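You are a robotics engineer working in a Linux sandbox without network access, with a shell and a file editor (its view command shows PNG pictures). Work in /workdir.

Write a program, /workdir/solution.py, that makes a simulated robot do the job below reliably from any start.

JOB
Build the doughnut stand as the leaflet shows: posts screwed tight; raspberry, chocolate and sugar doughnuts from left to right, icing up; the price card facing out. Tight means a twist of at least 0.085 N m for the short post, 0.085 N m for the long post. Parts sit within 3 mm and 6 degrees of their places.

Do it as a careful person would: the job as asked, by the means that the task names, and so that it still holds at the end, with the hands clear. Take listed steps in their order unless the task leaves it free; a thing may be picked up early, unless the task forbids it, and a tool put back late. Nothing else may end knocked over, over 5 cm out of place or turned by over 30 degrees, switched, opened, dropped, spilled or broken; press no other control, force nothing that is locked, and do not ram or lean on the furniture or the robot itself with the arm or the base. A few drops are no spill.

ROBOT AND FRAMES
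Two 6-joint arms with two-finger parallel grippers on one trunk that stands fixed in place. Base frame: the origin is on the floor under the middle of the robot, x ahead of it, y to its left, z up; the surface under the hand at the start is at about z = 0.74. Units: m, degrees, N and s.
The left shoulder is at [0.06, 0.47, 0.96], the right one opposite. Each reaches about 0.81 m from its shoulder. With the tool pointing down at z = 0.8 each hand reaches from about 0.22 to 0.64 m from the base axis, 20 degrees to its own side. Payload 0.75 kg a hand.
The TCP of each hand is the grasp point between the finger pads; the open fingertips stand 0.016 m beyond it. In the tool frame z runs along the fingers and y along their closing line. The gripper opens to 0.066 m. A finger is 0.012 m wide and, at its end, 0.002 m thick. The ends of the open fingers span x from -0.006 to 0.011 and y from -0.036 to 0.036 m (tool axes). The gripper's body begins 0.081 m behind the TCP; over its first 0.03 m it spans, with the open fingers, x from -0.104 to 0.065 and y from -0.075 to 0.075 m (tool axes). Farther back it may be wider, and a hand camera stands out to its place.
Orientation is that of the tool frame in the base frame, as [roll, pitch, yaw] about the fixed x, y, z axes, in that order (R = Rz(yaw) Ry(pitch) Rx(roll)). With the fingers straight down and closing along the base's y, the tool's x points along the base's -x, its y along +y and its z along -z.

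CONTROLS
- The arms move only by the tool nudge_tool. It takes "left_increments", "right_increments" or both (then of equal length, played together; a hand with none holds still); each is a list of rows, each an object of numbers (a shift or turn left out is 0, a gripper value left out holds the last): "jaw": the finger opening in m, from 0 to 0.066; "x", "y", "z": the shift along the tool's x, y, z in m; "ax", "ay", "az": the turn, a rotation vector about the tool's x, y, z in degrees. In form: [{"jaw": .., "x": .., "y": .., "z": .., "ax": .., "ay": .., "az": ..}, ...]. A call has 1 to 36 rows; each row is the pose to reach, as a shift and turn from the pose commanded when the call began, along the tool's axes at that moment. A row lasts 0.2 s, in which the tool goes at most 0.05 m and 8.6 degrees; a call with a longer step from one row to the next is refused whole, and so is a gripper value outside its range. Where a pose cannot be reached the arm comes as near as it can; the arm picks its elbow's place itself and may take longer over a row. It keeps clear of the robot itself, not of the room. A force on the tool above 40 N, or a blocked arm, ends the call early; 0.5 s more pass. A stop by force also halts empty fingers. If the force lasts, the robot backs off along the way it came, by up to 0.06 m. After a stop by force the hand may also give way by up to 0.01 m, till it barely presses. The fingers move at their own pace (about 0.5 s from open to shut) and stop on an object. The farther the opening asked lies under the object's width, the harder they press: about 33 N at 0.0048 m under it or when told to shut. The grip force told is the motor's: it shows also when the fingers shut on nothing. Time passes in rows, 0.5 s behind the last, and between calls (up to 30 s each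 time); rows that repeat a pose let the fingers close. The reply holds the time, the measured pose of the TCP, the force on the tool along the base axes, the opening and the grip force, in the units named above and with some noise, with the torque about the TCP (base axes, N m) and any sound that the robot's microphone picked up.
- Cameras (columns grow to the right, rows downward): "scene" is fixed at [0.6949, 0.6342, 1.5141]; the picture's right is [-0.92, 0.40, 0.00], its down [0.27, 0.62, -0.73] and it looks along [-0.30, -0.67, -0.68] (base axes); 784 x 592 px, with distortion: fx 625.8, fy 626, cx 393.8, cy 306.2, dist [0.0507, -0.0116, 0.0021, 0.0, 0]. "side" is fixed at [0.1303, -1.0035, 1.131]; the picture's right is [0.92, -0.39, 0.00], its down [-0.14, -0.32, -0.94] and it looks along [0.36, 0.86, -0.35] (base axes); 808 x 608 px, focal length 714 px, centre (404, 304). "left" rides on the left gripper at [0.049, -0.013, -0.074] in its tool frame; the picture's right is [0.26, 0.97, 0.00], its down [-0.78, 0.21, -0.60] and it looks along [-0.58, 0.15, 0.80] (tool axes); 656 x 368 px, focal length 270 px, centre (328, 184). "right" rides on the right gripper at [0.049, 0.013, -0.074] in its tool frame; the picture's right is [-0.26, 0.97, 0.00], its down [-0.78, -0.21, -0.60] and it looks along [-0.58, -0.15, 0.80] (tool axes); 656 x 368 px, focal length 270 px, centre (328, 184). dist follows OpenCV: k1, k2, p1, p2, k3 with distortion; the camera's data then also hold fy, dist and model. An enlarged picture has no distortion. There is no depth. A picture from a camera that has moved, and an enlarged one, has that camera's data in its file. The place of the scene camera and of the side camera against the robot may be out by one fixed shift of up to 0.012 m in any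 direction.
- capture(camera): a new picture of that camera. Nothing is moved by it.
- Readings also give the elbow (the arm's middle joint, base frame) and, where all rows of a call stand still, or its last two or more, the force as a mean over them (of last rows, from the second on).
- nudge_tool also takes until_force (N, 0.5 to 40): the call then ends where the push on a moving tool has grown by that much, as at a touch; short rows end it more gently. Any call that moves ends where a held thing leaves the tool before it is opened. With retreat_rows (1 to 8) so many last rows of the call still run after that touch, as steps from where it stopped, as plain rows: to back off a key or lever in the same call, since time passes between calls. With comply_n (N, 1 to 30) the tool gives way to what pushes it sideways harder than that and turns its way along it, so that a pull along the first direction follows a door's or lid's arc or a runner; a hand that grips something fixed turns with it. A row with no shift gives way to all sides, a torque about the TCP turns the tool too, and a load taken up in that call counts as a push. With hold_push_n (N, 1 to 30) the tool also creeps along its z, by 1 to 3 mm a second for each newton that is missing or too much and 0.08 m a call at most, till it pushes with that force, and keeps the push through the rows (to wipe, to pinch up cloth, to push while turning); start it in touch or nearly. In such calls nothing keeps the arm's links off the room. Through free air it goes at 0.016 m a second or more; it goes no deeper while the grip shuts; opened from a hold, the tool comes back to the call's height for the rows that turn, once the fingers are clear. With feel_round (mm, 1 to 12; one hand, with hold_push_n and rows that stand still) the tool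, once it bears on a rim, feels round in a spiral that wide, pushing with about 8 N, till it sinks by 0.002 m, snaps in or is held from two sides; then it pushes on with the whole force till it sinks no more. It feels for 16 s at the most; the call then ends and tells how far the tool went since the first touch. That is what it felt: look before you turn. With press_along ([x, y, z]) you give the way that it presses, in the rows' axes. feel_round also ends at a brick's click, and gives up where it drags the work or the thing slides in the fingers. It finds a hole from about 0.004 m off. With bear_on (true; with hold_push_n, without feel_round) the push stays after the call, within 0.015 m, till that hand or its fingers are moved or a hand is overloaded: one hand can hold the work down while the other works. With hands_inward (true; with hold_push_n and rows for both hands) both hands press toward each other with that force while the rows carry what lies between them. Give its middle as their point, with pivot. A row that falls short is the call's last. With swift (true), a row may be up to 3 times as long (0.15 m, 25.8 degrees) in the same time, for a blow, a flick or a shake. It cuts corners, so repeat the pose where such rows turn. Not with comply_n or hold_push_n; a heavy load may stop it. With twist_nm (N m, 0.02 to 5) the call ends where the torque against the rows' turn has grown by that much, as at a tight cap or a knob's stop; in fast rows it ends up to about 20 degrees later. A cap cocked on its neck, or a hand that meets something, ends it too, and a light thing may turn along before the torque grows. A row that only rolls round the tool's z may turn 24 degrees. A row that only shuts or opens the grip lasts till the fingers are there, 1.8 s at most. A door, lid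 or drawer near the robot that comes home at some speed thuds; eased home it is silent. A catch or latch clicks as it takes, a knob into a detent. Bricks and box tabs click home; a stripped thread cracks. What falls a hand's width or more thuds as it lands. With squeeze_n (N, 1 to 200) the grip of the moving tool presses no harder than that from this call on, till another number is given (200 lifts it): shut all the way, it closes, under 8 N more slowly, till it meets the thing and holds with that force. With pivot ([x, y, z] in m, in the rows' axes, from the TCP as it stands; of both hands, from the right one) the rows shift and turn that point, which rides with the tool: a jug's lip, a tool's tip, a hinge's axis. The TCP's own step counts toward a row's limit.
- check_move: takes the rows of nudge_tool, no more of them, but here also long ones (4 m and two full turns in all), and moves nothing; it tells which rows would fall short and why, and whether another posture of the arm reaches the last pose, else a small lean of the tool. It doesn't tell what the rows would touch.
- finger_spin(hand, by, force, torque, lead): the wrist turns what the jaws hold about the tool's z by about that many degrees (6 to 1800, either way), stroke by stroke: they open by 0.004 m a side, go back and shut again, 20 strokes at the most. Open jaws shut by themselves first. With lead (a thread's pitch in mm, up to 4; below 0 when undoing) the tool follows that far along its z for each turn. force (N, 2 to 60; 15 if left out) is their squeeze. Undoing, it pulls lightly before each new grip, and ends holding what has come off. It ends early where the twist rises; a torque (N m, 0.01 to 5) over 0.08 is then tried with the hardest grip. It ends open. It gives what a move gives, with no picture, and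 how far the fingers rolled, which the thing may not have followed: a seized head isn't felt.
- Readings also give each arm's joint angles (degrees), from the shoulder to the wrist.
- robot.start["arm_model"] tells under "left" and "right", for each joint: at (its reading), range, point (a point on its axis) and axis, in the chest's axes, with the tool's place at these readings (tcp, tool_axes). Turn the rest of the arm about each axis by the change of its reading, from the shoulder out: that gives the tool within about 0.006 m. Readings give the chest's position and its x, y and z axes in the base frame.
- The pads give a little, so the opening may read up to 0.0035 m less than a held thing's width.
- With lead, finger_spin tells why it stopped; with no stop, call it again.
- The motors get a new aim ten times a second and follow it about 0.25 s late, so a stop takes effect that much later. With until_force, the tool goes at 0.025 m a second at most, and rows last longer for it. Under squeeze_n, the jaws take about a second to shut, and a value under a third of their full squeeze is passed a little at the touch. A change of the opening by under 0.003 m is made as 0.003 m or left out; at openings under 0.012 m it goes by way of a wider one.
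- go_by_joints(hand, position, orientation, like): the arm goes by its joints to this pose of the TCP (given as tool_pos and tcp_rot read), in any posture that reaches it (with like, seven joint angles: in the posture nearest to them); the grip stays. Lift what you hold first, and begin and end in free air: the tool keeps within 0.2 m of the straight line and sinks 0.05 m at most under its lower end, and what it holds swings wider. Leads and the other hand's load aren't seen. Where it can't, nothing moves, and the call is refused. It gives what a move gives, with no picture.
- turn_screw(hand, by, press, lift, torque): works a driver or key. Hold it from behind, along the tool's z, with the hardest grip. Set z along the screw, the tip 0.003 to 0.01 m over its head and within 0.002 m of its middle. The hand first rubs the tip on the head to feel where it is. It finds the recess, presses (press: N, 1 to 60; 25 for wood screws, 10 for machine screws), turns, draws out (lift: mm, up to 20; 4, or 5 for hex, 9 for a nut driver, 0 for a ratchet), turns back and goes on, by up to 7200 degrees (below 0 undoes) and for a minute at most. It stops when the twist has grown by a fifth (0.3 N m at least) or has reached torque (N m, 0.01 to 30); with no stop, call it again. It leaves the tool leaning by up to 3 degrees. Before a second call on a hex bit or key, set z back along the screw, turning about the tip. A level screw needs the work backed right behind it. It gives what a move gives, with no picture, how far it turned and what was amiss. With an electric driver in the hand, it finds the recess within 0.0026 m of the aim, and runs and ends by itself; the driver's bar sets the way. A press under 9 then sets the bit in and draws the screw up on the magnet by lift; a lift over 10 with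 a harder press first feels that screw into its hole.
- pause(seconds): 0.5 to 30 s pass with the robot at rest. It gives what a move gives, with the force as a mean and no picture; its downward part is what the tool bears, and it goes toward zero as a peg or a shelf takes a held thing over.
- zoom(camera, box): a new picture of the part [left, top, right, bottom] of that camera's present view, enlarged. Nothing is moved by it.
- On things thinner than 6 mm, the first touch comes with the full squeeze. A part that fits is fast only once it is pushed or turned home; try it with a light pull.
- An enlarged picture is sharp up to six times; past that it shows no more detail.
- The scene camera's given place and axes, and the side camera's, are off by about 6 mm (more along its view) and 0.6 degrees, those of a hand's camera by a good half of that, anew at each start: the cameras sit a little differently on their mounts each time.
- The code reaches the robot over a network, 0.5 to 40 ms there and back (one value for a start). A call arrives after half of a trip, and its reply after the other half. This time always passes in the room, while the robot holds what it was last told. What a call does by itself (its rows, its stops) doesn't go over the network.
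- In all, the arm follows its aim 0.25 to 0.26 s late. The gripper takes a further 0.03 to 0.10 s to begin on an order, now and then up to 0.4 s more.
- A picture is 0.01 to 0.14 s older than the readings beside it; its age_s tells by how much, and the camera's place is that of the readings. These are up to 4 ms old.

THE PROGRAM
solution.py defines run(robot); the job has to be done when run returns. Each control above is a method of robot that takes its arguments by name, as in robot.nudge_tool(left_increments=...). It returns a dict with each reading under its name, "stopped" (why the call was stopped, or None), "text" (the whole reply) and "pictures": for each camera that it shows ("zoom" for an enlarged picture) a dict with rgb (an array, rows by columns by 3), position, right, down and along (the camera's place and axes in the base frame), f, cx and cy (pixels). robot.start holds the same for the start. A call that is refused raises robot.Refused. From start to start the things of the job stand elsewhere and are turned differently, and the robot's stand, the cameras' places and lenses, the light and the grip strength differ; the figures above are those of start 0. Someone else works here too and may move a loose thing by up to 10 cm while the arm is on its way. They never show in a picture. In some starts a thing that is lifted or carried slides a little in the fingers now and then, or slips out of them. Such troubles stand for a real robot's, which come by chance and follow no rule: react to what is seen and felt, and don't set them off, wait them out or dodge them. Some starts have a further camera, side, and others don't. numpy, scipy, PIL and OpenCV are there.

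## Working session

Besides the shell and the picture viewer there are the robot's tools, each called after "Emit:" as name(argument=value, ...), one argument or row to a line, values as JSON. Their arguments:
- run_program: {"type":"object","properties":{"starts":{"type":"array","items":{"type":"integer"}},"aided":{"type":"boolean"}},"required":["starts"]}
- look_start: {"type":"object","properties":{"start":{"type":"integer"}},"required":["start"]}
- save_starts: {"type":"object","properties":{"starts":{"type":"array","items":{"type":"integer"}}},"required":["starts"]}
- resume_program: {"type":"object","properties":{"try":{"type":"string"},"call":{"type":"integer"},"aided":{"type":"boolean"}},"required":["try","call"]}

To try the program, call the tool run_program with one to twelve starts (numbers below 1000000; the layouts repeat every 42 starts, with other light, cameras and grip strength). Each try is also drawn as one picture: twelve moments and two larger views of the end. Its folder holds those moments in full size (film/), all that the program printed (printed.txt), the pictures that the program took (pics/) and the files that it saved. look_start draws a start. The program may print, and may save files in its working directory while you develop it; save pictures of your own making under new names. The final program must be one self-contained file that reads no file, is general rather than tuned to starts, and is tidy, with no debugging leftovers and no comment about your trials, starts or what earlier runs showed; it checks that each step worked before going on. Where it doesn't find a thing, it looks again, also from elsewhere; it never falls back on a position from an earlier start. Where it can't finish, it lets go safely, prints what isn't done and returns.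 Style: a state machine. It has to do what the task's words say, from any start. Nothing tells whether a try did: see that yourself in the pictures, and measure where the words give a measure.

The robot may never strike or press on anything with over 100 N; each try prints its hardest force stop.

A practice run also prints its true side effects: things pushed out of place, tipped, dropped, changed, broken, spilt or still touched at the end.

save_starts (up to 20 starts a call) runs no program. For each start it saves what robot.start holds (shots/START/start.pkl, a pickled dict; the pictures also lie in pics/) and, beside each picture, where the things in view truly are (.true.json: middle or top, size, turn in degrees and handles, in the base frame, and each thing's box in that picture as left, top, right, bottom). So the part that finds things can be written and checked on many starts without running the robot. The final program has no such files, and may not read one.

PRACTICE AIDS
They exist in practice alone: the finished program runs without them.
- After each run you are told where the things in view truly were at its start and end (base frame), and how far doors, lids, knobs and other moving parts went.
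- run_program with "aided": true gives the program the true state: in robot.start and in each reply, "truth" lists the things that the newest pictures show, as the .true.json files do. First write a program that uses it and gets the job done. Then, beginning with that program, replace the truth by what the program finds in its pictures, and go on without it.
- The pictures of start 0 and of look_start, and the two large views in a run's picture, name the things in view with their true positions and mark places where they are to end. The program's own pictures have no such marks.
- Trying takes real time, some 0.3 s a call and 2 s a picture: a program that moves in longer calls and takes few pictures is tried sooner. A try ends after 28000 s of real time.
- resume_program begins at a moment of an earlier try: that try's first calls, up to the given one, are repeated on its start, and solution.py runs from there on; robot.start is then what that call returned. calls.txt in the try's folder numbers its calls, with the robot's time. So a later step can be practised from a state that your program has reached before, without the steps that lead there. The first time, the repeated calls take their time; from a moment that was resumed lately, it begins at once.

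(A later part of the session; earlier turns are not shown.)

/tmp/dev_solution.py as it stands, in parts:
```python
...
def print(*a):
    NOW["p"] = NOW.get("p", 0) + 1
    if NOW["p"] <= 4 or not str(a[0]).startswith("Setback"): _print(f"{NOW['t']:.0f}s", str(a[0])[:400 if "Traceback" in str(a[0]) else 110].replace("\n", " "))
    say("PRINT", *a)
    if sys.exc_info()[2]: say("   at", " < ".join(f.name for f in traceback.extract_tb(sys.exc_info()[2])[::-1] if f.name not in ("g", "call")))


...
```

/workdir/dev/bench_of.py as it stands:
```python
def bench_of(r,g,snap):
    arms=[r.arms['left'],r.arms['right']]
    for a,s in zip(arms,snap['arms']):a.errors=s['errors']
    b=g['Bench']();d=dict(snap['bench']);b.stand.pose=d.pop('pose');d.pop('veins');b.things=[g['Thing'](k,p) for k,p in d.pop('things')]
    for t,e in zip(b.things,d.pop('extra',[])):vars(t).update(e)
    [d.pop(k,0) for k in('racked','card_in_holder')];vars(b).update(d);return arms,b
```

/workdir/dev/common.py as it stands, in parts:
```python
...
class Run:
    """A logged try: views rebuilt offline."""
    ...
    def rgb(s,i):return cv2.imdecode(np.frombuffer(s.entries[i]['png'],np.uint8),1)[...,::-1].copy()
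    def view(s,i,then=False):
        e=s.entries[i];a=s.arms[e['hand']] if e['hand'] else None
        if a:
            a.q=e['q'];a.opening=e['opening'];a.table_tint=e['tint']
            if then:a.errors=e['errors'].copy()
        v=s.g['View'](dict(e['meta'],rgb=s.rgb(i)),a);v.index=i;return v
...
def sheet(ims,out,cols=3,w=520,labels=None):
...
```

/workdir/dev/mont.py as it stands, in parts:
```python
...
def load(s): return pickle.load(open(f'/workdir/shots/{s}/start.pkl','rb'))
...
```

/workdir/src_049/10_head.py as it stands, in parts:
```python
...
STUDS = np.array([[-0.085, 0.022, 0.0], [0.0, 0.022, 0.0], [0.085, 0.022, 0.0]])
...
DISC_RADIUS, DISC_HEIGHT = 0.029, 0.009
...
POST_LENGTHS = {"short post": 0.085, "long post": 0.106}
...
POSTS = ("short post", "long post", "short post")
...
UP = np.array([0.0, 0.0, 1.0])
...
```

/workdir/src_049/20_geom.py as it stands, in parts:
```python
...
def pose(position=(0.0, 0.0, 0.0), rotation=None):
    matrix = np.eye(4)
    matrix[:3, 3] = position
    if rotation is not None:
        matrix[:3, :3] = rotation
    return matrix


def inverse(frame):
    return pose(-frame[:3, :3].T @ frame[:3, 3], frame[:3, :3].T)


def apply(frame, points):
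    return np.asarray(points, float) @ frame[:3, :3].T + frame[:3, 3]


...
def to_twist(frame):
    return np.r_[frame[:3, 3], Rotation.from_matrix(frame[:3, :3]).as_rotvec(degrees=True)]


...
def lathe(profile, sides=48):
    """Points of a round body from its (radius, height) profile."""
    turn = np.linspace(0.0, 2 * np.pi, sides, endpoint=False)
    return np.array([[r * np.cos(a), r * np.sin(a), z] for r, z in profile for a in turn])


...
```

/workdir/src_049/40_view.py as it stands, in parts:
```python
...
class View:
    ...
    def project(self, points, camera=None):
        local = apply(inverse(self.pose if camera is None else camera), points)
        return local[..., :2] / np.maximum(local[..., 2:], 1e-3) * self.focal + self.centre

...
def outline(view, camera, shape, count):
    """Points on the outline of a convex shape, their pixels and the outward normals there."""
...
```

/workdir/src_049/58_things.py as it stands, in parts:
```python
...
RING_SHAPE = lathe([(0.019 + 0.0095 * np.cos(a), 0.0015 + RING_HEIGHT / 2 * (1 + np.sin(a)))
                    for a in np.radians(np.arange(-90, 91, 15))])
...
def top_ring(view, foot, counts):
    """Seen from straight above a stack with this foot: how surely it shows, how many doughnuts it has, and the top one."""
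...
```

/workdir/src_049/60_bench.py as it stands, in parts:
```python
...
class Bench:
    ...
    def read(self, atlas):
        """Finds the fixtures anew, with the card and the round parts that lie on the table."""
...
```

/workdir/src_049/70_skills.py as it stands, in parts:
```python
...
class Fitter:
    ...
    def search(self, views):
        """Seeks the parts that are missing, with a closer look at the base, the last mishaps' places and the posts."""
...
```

```bash
cd /workdir/dev; cat > t101.py <<'E'
from t52 import *
import re
ims=[];labs=[]
for run,v in [('049_start56',186),('049_start56',195),('049_start56',204),('049_start42',162),('049_start42',172),('049_start46',132)]:
    r=Run(run,globals());view=r.view(v,then=True)
    ns=[n for n in r.notes if n['what']=='veins' and n['view']==v]
    base=ns[-1]['found'];print(run,v,[ (n['n'],to_twist(inverse(n['guess'])@n['found'])*[1e3,1e3,1e3,1,1,1]) for n in ns])
    stud=2 if run.endswith('56') else 0
    foot=base@pose(STUDS[stud]+DISC_HEIGHT*UP)
    s,c,ring=top_ring(view,foot,range(1,4))
    print('  ',s,c,(ring.place-foot[:3,3])*1e3,'cam',(view.pose[:3,3]-foot[:3,3])*1e3)
    im=view.rgb.copy();K=3
    im=cv2.resize(im,None,fx=K,fy=K,interpolation=cv2.INTER_CUBIC)
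    pts,px,nr=outline(view,inverse(ring.pose)@view.pose,RING_SHAPE,60)
    for p in px:cv2.circle(im,tuple(((p+.5)*K).astype(int)),2,(255,0,0),-1)
    for z,rad,col in((0,0.029,(0,255,0)),(POST_LENGTHS[POSTS[stud]]-.007,0.007,(0,0,255))):
        for p in view.project(apply(foot,lathe([(rad,z)],36))):cv2.circle(im,tuple(((p+.5)*K).astype(int)),2,col,-1)
    c0=((view.project(foot[:3,3])+.5)*K).astype(int)
    im=np.pad(im,((300,300),(300,300),(0,0)))[c0[1]:c0[1]+600,c0[0]:c0[0]+600]
    ims.append(im);labs.append(f'{run} {v}')
sheet(ims,'a.png',3,520,labs)
E
python3 t101.py
```

```text
049_start56 186 [(88, array([ 0.14, -0.38,  1.34, -0.  ,  0.01,  0.01]))]
   0.9416666666666667 1 [ 1.01  0.85 -3.53] cam [  0.45   2.38 188.35]
049_start56 195 [(50, array([-0.52,  0.03,  0.27,  0.  , -0.  , -0.15]))]
   0.9583333333333334 2 [ 0.85  0.53 17.  ] cam [  1.12  -0.23 190.4 ]
049_start56 204 [(39, array([-0.39, -0.28,  0.41,  0.  , -0.  , -0.16]))]
   0.7719298245614035 3 [ 0.74 -0.22 38.03] cam [  1.01  -0.76 189.06]
049_start42 162 [(82, array([ 0.85,  0.4 ,  0.03, -0.  , -0.  , -0.11]))]
   0.9333333333333333 1 [ 0.39 -1.34  1.79] cam [ -0.53  -0.16 188.59]
049_start42 172 [(74, array([ 3.5 ,  0.94,  0.58, -0.  , -0.  , -0.73]))]
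   0.9333333333333333 2 [-1.21  0.8  22.29] cam [ -4.01   2.28 189.92]
049_start46 132 [(107, array([ 0.65,  3.61,  0.28,  0.  , -0.  ,  1.09]))]
   0.9166666666666666 1 [-1.4   0.75  0.64] cam [ -2.71  -1.8  189.6 ]
```

View /workdir/out/a.png

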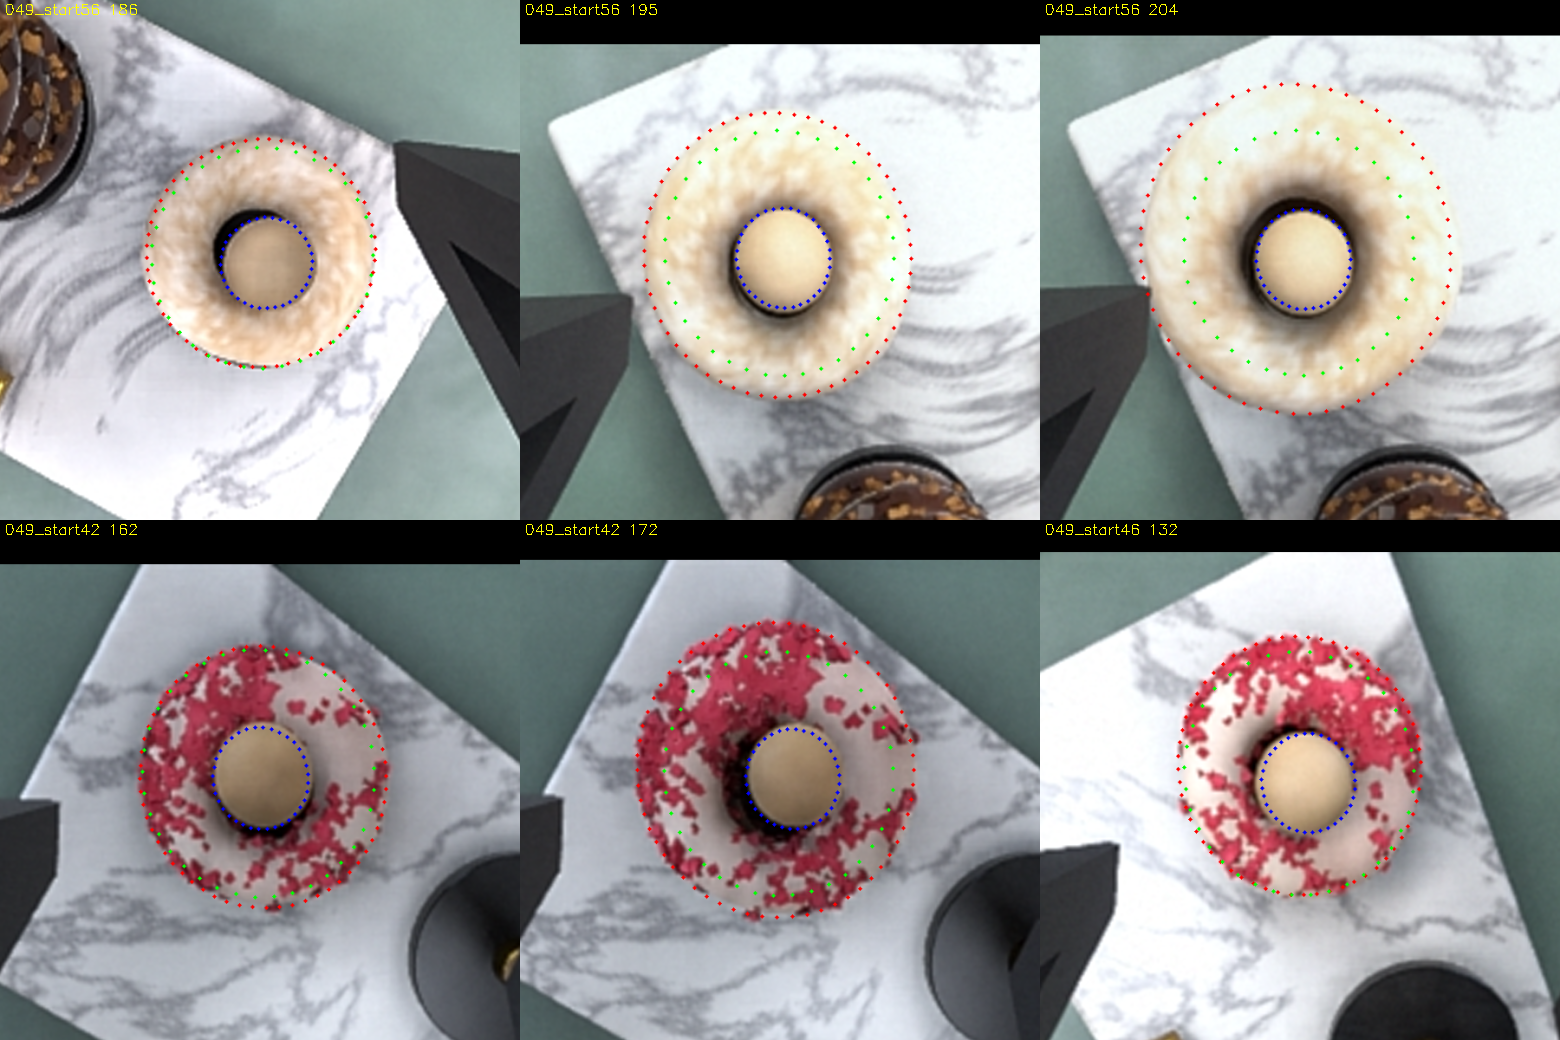

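```bash
cd /workdir/dev; cat > t102.py <<'E'
import pickle,glob,re,sys,numpy as np
np.set_printoptions(precision=2,suppress=True,linewidth=200)
rows=[]
for path in sorted(glob.glob('/workdir/runs/0[345]*')):
    k=int(path.split('/')[-1][:3])
    if k<36 or k in(46,47,48) or path.endswith('045_start42'):continue
    try:L=pickle.load(open(path+'/log.pkl','rb'));T=open(path+'/trace.txt').read().split('\n')
    except Exception:continue
    C={e['n']:e for e in L if e['kind']=='call'}
    for l in T:
        m=re.search(r' c(\d+) v(\d+) .*stack (\d) (\d) (\w+) \[([^\]]*)\] true \[([^\]]*)\]',l)
        if not m:continue
        n,v,s,cnt=int(m[1]),int(m[2]),int(m[3]),int(m[4]);a=np.array(m[6].split(),float);t=C[n]['truth']
        base=next((x for x in t if 'base' in x['name']),None)
        if base is None:continue
        y=np.radians(base['yaw']);R=np.array([[np.cos(y),-np.sin(y)],[np.sin(y),np.cos(y)]]);p=np.array(base['centre'][:2])+R@((-.085,0,.085)[s],.022)
        refs=[p]+[x['centre'][:2] for j in range(n-25,n+1) if j in C for x in (C[j]['truth'] or []) if ('disc' in x['name'] or 'post' in x['name']) and np.linalg.norm(x['centre'][:2]-p)<0.003]
        p=np.mean(np.unique(np.round(refs,5),axis=0),0)
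        r=[x for x in t if 'mini' in x['name'] and np.linalg.norm(x['centre'][:2]-p)<0.008 and abs(x['centre'][2]-.766-.021*cnt)<0.004]
        if r:rows.append((*a,*((r[0]['centre'][:2]-p)*1e3),s,k,int(path.split('start')[-1]),cnt,r[0]['yaw'],base['yaw'],v))
        if len(rows)==1:print(r)
rows=np.array(rows);np.save('stack_rows.npy',rows)
e=(rows[:,0]-rows[:,2])+1j*(rows[:,1]-rows[:,3])
print(len(e),'rms per axis',np.sqrt(np.mean(abs(e)**2)/2),'mean',e.mean())
for s in range(3):
    m=rows[:,4]==s;yaw=np.exp(1j*np.radians(rows[m,8]));by=np.exp(1j*np.radians(rows[m,9]))
    A=np.c_[yaw,by,np.ones(m.sum()),(rows[m,2]+1j*rows[m,3])]
    c=np.linalg.lstsq(A,e[m],rcond=None)[0]
    print(s,m.sum(),'rms %.2f'%np.sqrt(np.mean(abs(e[m])**2)/2),c,'res %.2f'%np.sqrt(np.mean(abs(e[m]-A@c)**2)/2),'yaws',np.percentile(rows[m,8],[0,25,50,75,100]))
    for cnt in range(1,5):
        mm=m&(rows[:,7]==cnt)
        if mm.any():print('    cnt',cnt,mm.sum(),'%.2f'%np.sqrt(np.mean(abs(e[mm])**2)/2))
E
python3 t102.py
```

```text
[{'name': 'mini raspberry doughnut', 'centre': [0.409, 0.117, 0.787], 'size': [0.056, 0.053, 0.021], 'yaw': 88.0, 'tilt': 0, 'foot_top_z': [0.777, 0.798]}]
581 rms per axis 0.7011404238501588 mean (-0.0028399311531800077-0.0340017211703964j)
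0 190 rms 0.68 [ 0.71+0.11j -0.07+0.06j  0.02-0.05j -0.15+0.03j] res 0.41 yaws [-179.   -122.5    47.    111.75  180.  ]
    cnt 1 55 0.66
    cnt 2 55 0.67
    cnt 3 80 0.71
1 225 rms 0.72 [-0.32-0.28j -0.04-0.05j  0.12+0.03j -0.3 -0.03j] res 0.50 yaws [-179.   -8.   78.  130.  177.]
    cnt 1 60 0.73
    cnt 2 46 0.65
    cnt 3 46 0.67
    cnt 4 73 0.78
2 166 rms 0.69 [-0.46-0.29j  0.08+0.04j  0.06-0.03j -0.24-0.03j] res 0.47 yaws [-179.    -69.75  -10.     47.75  174.  ]
    cnt 1 51 0.67
    cnt 2 49 0.74
    cnt 3 66 0.67
```

```bash
cd /workdir/dev; cat > t103.py <<'E'
import pickle,glob,re,sys,numpy as np
np.set_printoptions(precision=1,suppress=True,linewidth=200)
path=sorted(glob.glob('/workdir/runs/'+sys.argv[1]+'*'))[0];name=sys.argv[2];a,b=int(sys.argv[3]),int(sys.argv[4])
L=pickle.load(open(path+'/log.pkl','rb'))
last=None
for c in L:
    if c['kind']!='call' or not c['truth'] or not a<=c['n']<=b:continue
    base=next((x for x in c['truth'] if 'base' in x['name']),None)
    if base is None:continue
    y=np.radians(base['yaw']);R=np.array([[np.cos(y),-np.sin(y)],[np.sin(y),np.cos(y)]]);p=np.array(base['centre'][:2])+R@({'r':-.085,'c':0,'s':.085}[name[0]],.022)
    s=' '.join('%s(%d %d %d y%d t%d)'%(x['name'].split()[0 if 'mini' not in x['name'] else 1][:4],*np.round(np.array(x['centre'])*1e3),x['yaw'],x.get('tilt',0)) for x in sorted(c['truth'],key=lambda x:x['centre'][2] if 'centre' in x else 0) if 'centre' in x and np.linalg.norm(x['centre'][:2]-p)<0.012 or x is base)
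    if s!=last:
        rows=next(iter(v for k_,v in c['kw'].items() if 'increments' in k_),[{}])
        print(c['n'],c['name'][:5],len(rows),'jaw',rows[-1].get('jaw'),s)
    last=s
E
python3 t103.py 049_start46 rasp 720 1215 | cut -c1-220 | head -40;  python3 t103.py 049_start42 rasp 700 840 | cut -c1-220 | head -40
```

```text
720 nudge 15 jaw 0.0 marb(398 121 762 y-7 t0) slat(317 153 772 y4 t0) rasp(318 154 886 y97 t0)
722 nudge 3 jaw 0.0 marb(398 121 762 y-7 t0) slat(317 153 772 y4 t0) rasp(316 154 876 y97 t0)
723 nudge 12 jaw 0.0 marb(398 121 762 y-7 t0) slat(317 153 772 y4 t0) rasp(317 152 798 y97 t0)
724 nudge 3 jaw 0.0 marb(398 121 762 y-7 t0) slat(317 153 772 y4 t0) rasp(317 152 791 y97 t0)
725 nudge 1 jaw 0.0 marb(398 121 762 y-7 t0) slat(317 153 772 y4 t0) rasp(315 153 790 y98 t0)
726 nudge 1 jaw 0.0 marb(398 121 762 y-7 t0) slat(317 153 772 y4 t0) rasp(315 153 790 y97 t0)
727 nudge 4 jaw 0.066 marb(398 121 762 y-7 t0) slat(317 153 772 y4 t0) rasp(316 153 787 y97 t0)
744 nudge 19 jaw 0.0 marb(398 121 762 y-7 t0) slat(317 153 772 y4 t0) rasp(316 153 787 y97 t0) rasp(315 149 882 y-160 t1)
746 nudge 3 jaw 0.0 marb(398 121 762 y-7 t0) slat(317 153 772 y4 t0) rasp(316 153 787 y97 t0) rasp(316 152 869 y-160 t1)
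747 nudge 1 jaw 0.0 marb(398 121 762 y-7 t0) slat(317 153 772 y4 t0) rasp(316 153 787 y97 t0) rasp(316 153 872 y-160 t1)
748 nudge 1 jaw 0.0 marb(398 121 762 y-7 t0) slat(317 153 772 y4 t0) rasp(316 153 787 y97 t0) rasp(316 153 873 y-160 t1)
749 nudge 1 jaw 0.0 marb(398 121 762 y-7 t0) slat(317 153 772 y4 t0) rasp(316 153 787 y97 t0) rasp(316 153 871 y-160 t1)
750 nudge 8 jaw 0.0 marb(398 121 762 y-7 t0) slat(317 153 772 y4 t0) rasp(315 152 789 y97 t5) rasp(317 152 811 y-155 t7)
751 nudge 3 jaw 0.0 marb(398 121 762 y-7 t0) slat(317 153 772 y4 t0) rasp(315 151 787 y97 t0) rasp(317 153 808 y-154 t0)
752 nudge 1 jaw 0.0 marb(398 121 762 y-7 t0) slat(317 153 772 y4 t0) rasp(315 151 787 y97 t0) rasp(318 153 808 y-154 t0)
793 nudge 15 jaw 0.0 marb(398 121 762 y-7 t0) slat(317 153 772 y4 t0) rasp(315 151 787 y97 t0) rasp(318 153 808 y-154 t0) rasp(316 152 887 y152 t0)
795 nudge 3 jaw 0.0 marb(398 121 762 y-7 t0) slat(317 153 772 y4 t0) rasp(315 151 787 y97 t0) rasp(318 153 808 y-154 t0) rasp(317 151 876 y152 t0)
796 nudge 1 jaw 0.0 marb(398 121 762 y-7 t0) slat(317 153 772 y4 t0) rasp(315 151 787 y97 t0) rasp(318 153 808 y-154 t0) rasp(318 152 876 y152 t0)
797 nudge 1 jaw 0.0 marb(398 121 762 y-7 t0) slat(317 153 772 y4 t0) rasp(315 151 787 y97 t0) rasp(318 153 808 y-154 t0) rasp(317 152 875 y152 t0)
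798 nudge 1 jaw 0.0 marb(398 121 762 y-7 t0) slat(317 153 772 y4 t0) rasp(315 151 787 y97 t0) rasp(318 153 808 y-154 t0) rasp(317 153 876 y152 t0)
799 nudge 6 jaw 0.0 marb(398 121 762 y-7 t0) slat(317 153 772 y4 t0) rasp(315 151 787 y97 t0) rasp(318 153 808 y-154 t0) rasp(317 154 837 y152 t0)
800 nudge 3 jaw 0.0 marb(398 121 762 y-7 t0) slat(317 153 772 y4 t0) rasp(315 151 787 y97 t0) rasp(318 153 808 y-154 t0) rasp(317 153 832 y152 t0)
801 nudge 1 jaw 0.0 marb(398 121 762 y-7 t0) slat(317 153 772 y4 t0) rasp(315 151 787 y97 t0) rasp(318 153 808 y-154 t0) rasp(316 153 832 y152 t0)
802 nudge 1 jaw 0.0 marb(398 121 762 y-7 t0) slat(317 153 772 y4 t0) rasp(315 151 787 y97 t0) rasp(318 153 808 y-154 t0) rasp(316 154 832 y152 t0)
803 nudge 1 jaw 0.0 marb(398 121 762 y-7 t0) slat(317 153 772 y4 t0) rasp(315 151 787 y97 t0) rasp(318 153 808 y-154 t0) rasp(317 154 833 y152 t0)
804 nudge 4 jaw 0.066 marb(398 121 762 y-7 t0) slat(317 153 772 y4 t0) rasp(315 151 787 y97 t0) rasp(318 153 808 y-154 t0) rasp(317 153 829 y152 t0)
700 nudge 9 jaw 0.0 marb(361 3 762 y-59 t0) slat(336 87 772 y-83 t0) shor(337 87 819 y-150 t0)
703 nudge 23 jaw 0.0 marb(361 3 762 y-59 t0) slat(336 87 772 y-83 t0) shor(337 87 819 y-150 t0) rasp(334 87 901 y92 t1)
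705 nudge 6 jaw 0.0 marb(361 3 762 y-59 t0) slat(336 87 772 y-83 t0) shor(337 87 819 y-150 t0)
707 nudge 6 jaw 0.0 marb(361 3 762 y-59 t0) slat(336 87 772 y-83 t0) shor(337 87 819 y-150 t0) rasp(335 89 900 y91 t1)
708 nudge 6 jaw 0.0 marb(361 3 762 y-59 t0) slat(336 87 772 y-83 t0) shor(337 87 819 y-150 t0) rasp(336 87 876 y91 t1)
709 nudge 12 jaw 0.0 marb(361 3 762 y-59 t0) slat(336 87 772 y-83 t0) rasp(336 85 796 y91 t1) shor(337 87 819 y-150 t0)
710 nudge 3 jaw 0.0 marb(361 3 762 y-59 t0) slat(336 87 772 y-83 t0) rasp(335 86 788 y91 t1) shor(337 87 819 y-150 t0)
711 nudge 1 jaw 0.0 marb(361 3 762 y-59 t0) slat(336 87 772 y-83 t0) rasp(336 86 788 y92 t1) shor(337 87 819 y-150 t0)
712 nudge 1 jaw 0.0 marb(361 3 762 y-59 t0) slat(336 87 772 y-83 t0) rasp(336 85 789 y91 t1) shor(337 87 819 y-150 t0)
713 nudge 1 jaw 0.0 marb(361 3 762 y-59 t0) slat(336 87 772 y-83 t0) rasp(336 87 790 y92 t1) shor(337 87 819 y-150 t0)
715 nudge 1 jaw 0.0 marb(361 3 762 y-59 t0) slat(336 87 772 y-83 t0) rasp(336 86 789 y92 t1) shor(337 87 819 y-150 t0)
716 nudge 1 jaw 0.0 marb(361 3 762 y-59 t0) slat(336 87 772 y-83 t0) rasp(336 85 791 y91 t1) shor(337 87 819 y-150 t0)
717 nudge 4 jaw 0.066 marb(361 3 762 y-59 t0) slat(336 87 772 y-83 t0) rasp(336 86 787 y91 t0) shor(337 87 819 y-150 t0)
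719 nudge 30 jaw 0.066 marb(393 -59 762 y-65 t0) slat(377 28 772 y-88 t0) rasp(377 25 787 y86 t0) shor(377 27 819 y-156 t0)
790 nudge 20 jaw 0.0 marb(393 -59 762 y-65 t0) slat(377 28 772 y-88 t0) rasp(377 25 787 y86 t0) shor(377 27 819 y-156 t0) rasp(372 30 893 y71 t1)
792 nudge 6 jaw 0.0 marb(393 -59 762 y-65 t0) slat(377 28 772 y-88 t0) rasp(377 25 787 y86 t0) shor(377 27 819 y-156 t0)
794 nudge 6 jaw 0.0 marb(393 -59 762 y-65 t0) slat(377 28 772 y-88 t0) rasp(377 25 787 y86 t0) shor(377 27 819 y-156 t0) rasp(373 30 891 y71 t1)
795 nudge 4 jaw 0.0 marb(393 -59 762 y-65 t0) slat(377 28 772 y-88 t0) rasp(377 25 787 y86 t0) shor(377 27 819 y-156 t0) rasp(374 26 878 y71 t1)
796 nudge 1 jaw 0.0 marb(393 -59 762 y-65 t0) slat(377 28 772 y-88 t0) rasp(377 25 787 y86 t0) shor(377 27 819 y-156 t0) rasp(375 25 877 y71 t1)
797 nudge 9 jaw 0.0 marb(393 -59 762 y-65 t0) slat(377 28 772 y-88 t0) rasp(377 25 787 y86 t0) rasp(375 26 818 y71 t1) shor(377 27 819 y-156 t0)
798 nudge 3 jaw 0.0 marb(393 -59 762 y-65 t0) slat(377 28 772 y-88 t0) rasp(377 25 787 y86 t0) rasp(375 27 812 y71 t1) shor(377 27 819 y-156 t0)
799 nudge 4 jaw 0.066 marb(393 -59 762 y-65 t0) slat(377 28 772 y-88 t0) rasp(377 25 787 y86 t0) rasp(375 27 808 y71 t0) shor(377 27 819 y-156 t0)
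801 nudge 27 jaw 0.066 marb(395 -62 762 y-66 t0) slat(380 25 772 y-89 t0) rasp(380 23 787 y85 t0) rasp(378 25 808 y70 t0) shor(380 25 819 y-157 t0)
814 nudge 32 jaw 0.0 marb(395 -62 762 y-66 t0) slat(380 25 772 y-89 t0) rasp(380 23 787 y85 t0) rasp(378 25 808 y70 t0) shor(380 25 819 y-157 t0) rasp(373 29 887 y-151 t7)
816 nudge 7 jaw 0.0 marb(395 -62 762 y-66 t0) slat(380 25 772 y-89 t0) rasp(380 23 787 y85 t0) rasp(378 25 808 y70 t0) shor(380 25 819 y-157 t0)
818 nudge 7 jaw 0.0 marb(395 -62 762 y-66 t0) slat(380 25 772 y-89 t0) rasp(380 23 787 y85 t0) rasp(378 25 808 y70 t0) shor(380 25 819 y-157 t0) rasp(371 29 886 y-151 t7)
819 nudge 4 jaw 0.0 marb(395 -62 762 y-66 t0) slat(380 25 772 y-89 t0) rasp(380 23 787 y85 t0) rasp(378 25 808 y70 t0) shor(380 25 819 y-157 t0) rasp(379 25 874 y-151 t7)
820 nudge 6 jaw 0.0 marb(395 -62 762 y-66 t0) slat(380 25 772 y-89 t0) rasp(380 23 787 y85 t0) rasp(378 25 808 y70 t0) shor(380 25 819 y-157 t0) rasp(379 26 834 y-151 t7)
821 nudge 2 jaw 0.0 marb(395 -62 762 y-66 t0) slat(380 25 772 y-89 t0) rasp(380 23 787 y85 t0) rasp(378 25 808 y70 t0) shor(380 25 819 y-157 t0) rasp(380 26 831 y-152 t4)
822 nudge 1 jaw 0.0 marb(395 -62 762 y-66 t0) slat(380 25 772 y-89 t0) rasp(380 23 787 y85 t0) rasp(378 25 808 y70 t0) shor(380 25 819 y-157 t0) rasp(380 26 830 y-152 t3)
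823 nudge 1 jaw 0.0 marb(395 -62 762 y-66 t0) slat(380 25 772 y-89 t0) rasp(380 23 787 y85 t0) rasp(378 25 808 y70 t0) shor(380 25 819 y-157 t0) rasp(380 26 835 y-153 t4)
824 nudge 1 jaw 0.0 marb(395 -62 762 y-66 t0) slat(380 25 772 y-89 t0) rasp(380 23 787 y85 t0) rasp(378 25 808 y70 t0) shor(380 25 819 y-157 t0) rasp(379 25 831 y-153 t3)
825 nudge 1 jaw 0.0 marb(395 -62 762 y-66 t0) slat(380 25 772 y-89 t0) rasp(380 23 787 y85 t0) rasp(378 25 808 y70 t0) shor(380 25 819 y-157 t0) rasp(379 25 829 y-153 t1)
826 nudge 1 jaw 0.0 marb(395 -62 762 y-66 t0) slat(380 25 772 y-89 t0) rasp(380 23 787 y85 t0) rasp(378 25 808 y70 t0) shor(380 25 819 y-157 t0) rasp(380 26 835 y-153 t1)
827 nudge 1 jaw 0.0 marb(395 -62 762 y-66 t0) slat(380 25 772 y-89 t0) rasp(380 23 787 y85 t0) rasp(378 25 808 y70 t0) shor(380 25 819 y-157 t0) rasp(379 25 831 y-153 t1)
828 nudge 4 jaw 0.066 marb(395 -62 762 y-66 t0) slat(380 25 772 y-89 t0) rasp(380 23 787 y85 t0) rasp(378 25 808 y70 t0) shor(380 25 819 y-157 t0) rasp(379 25 829 y-153 t0)
830 nudge 27 jaw 0.066 marb(395 -62 762 y-66 t0) slat(380 25 772 y-89 t0) rasp(380 22 787 y85 t0) rasp(378 24 808 y70 t0) shor(380 25 819 y-157 t0) rasp(379 25 829 y-153 t0)
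```

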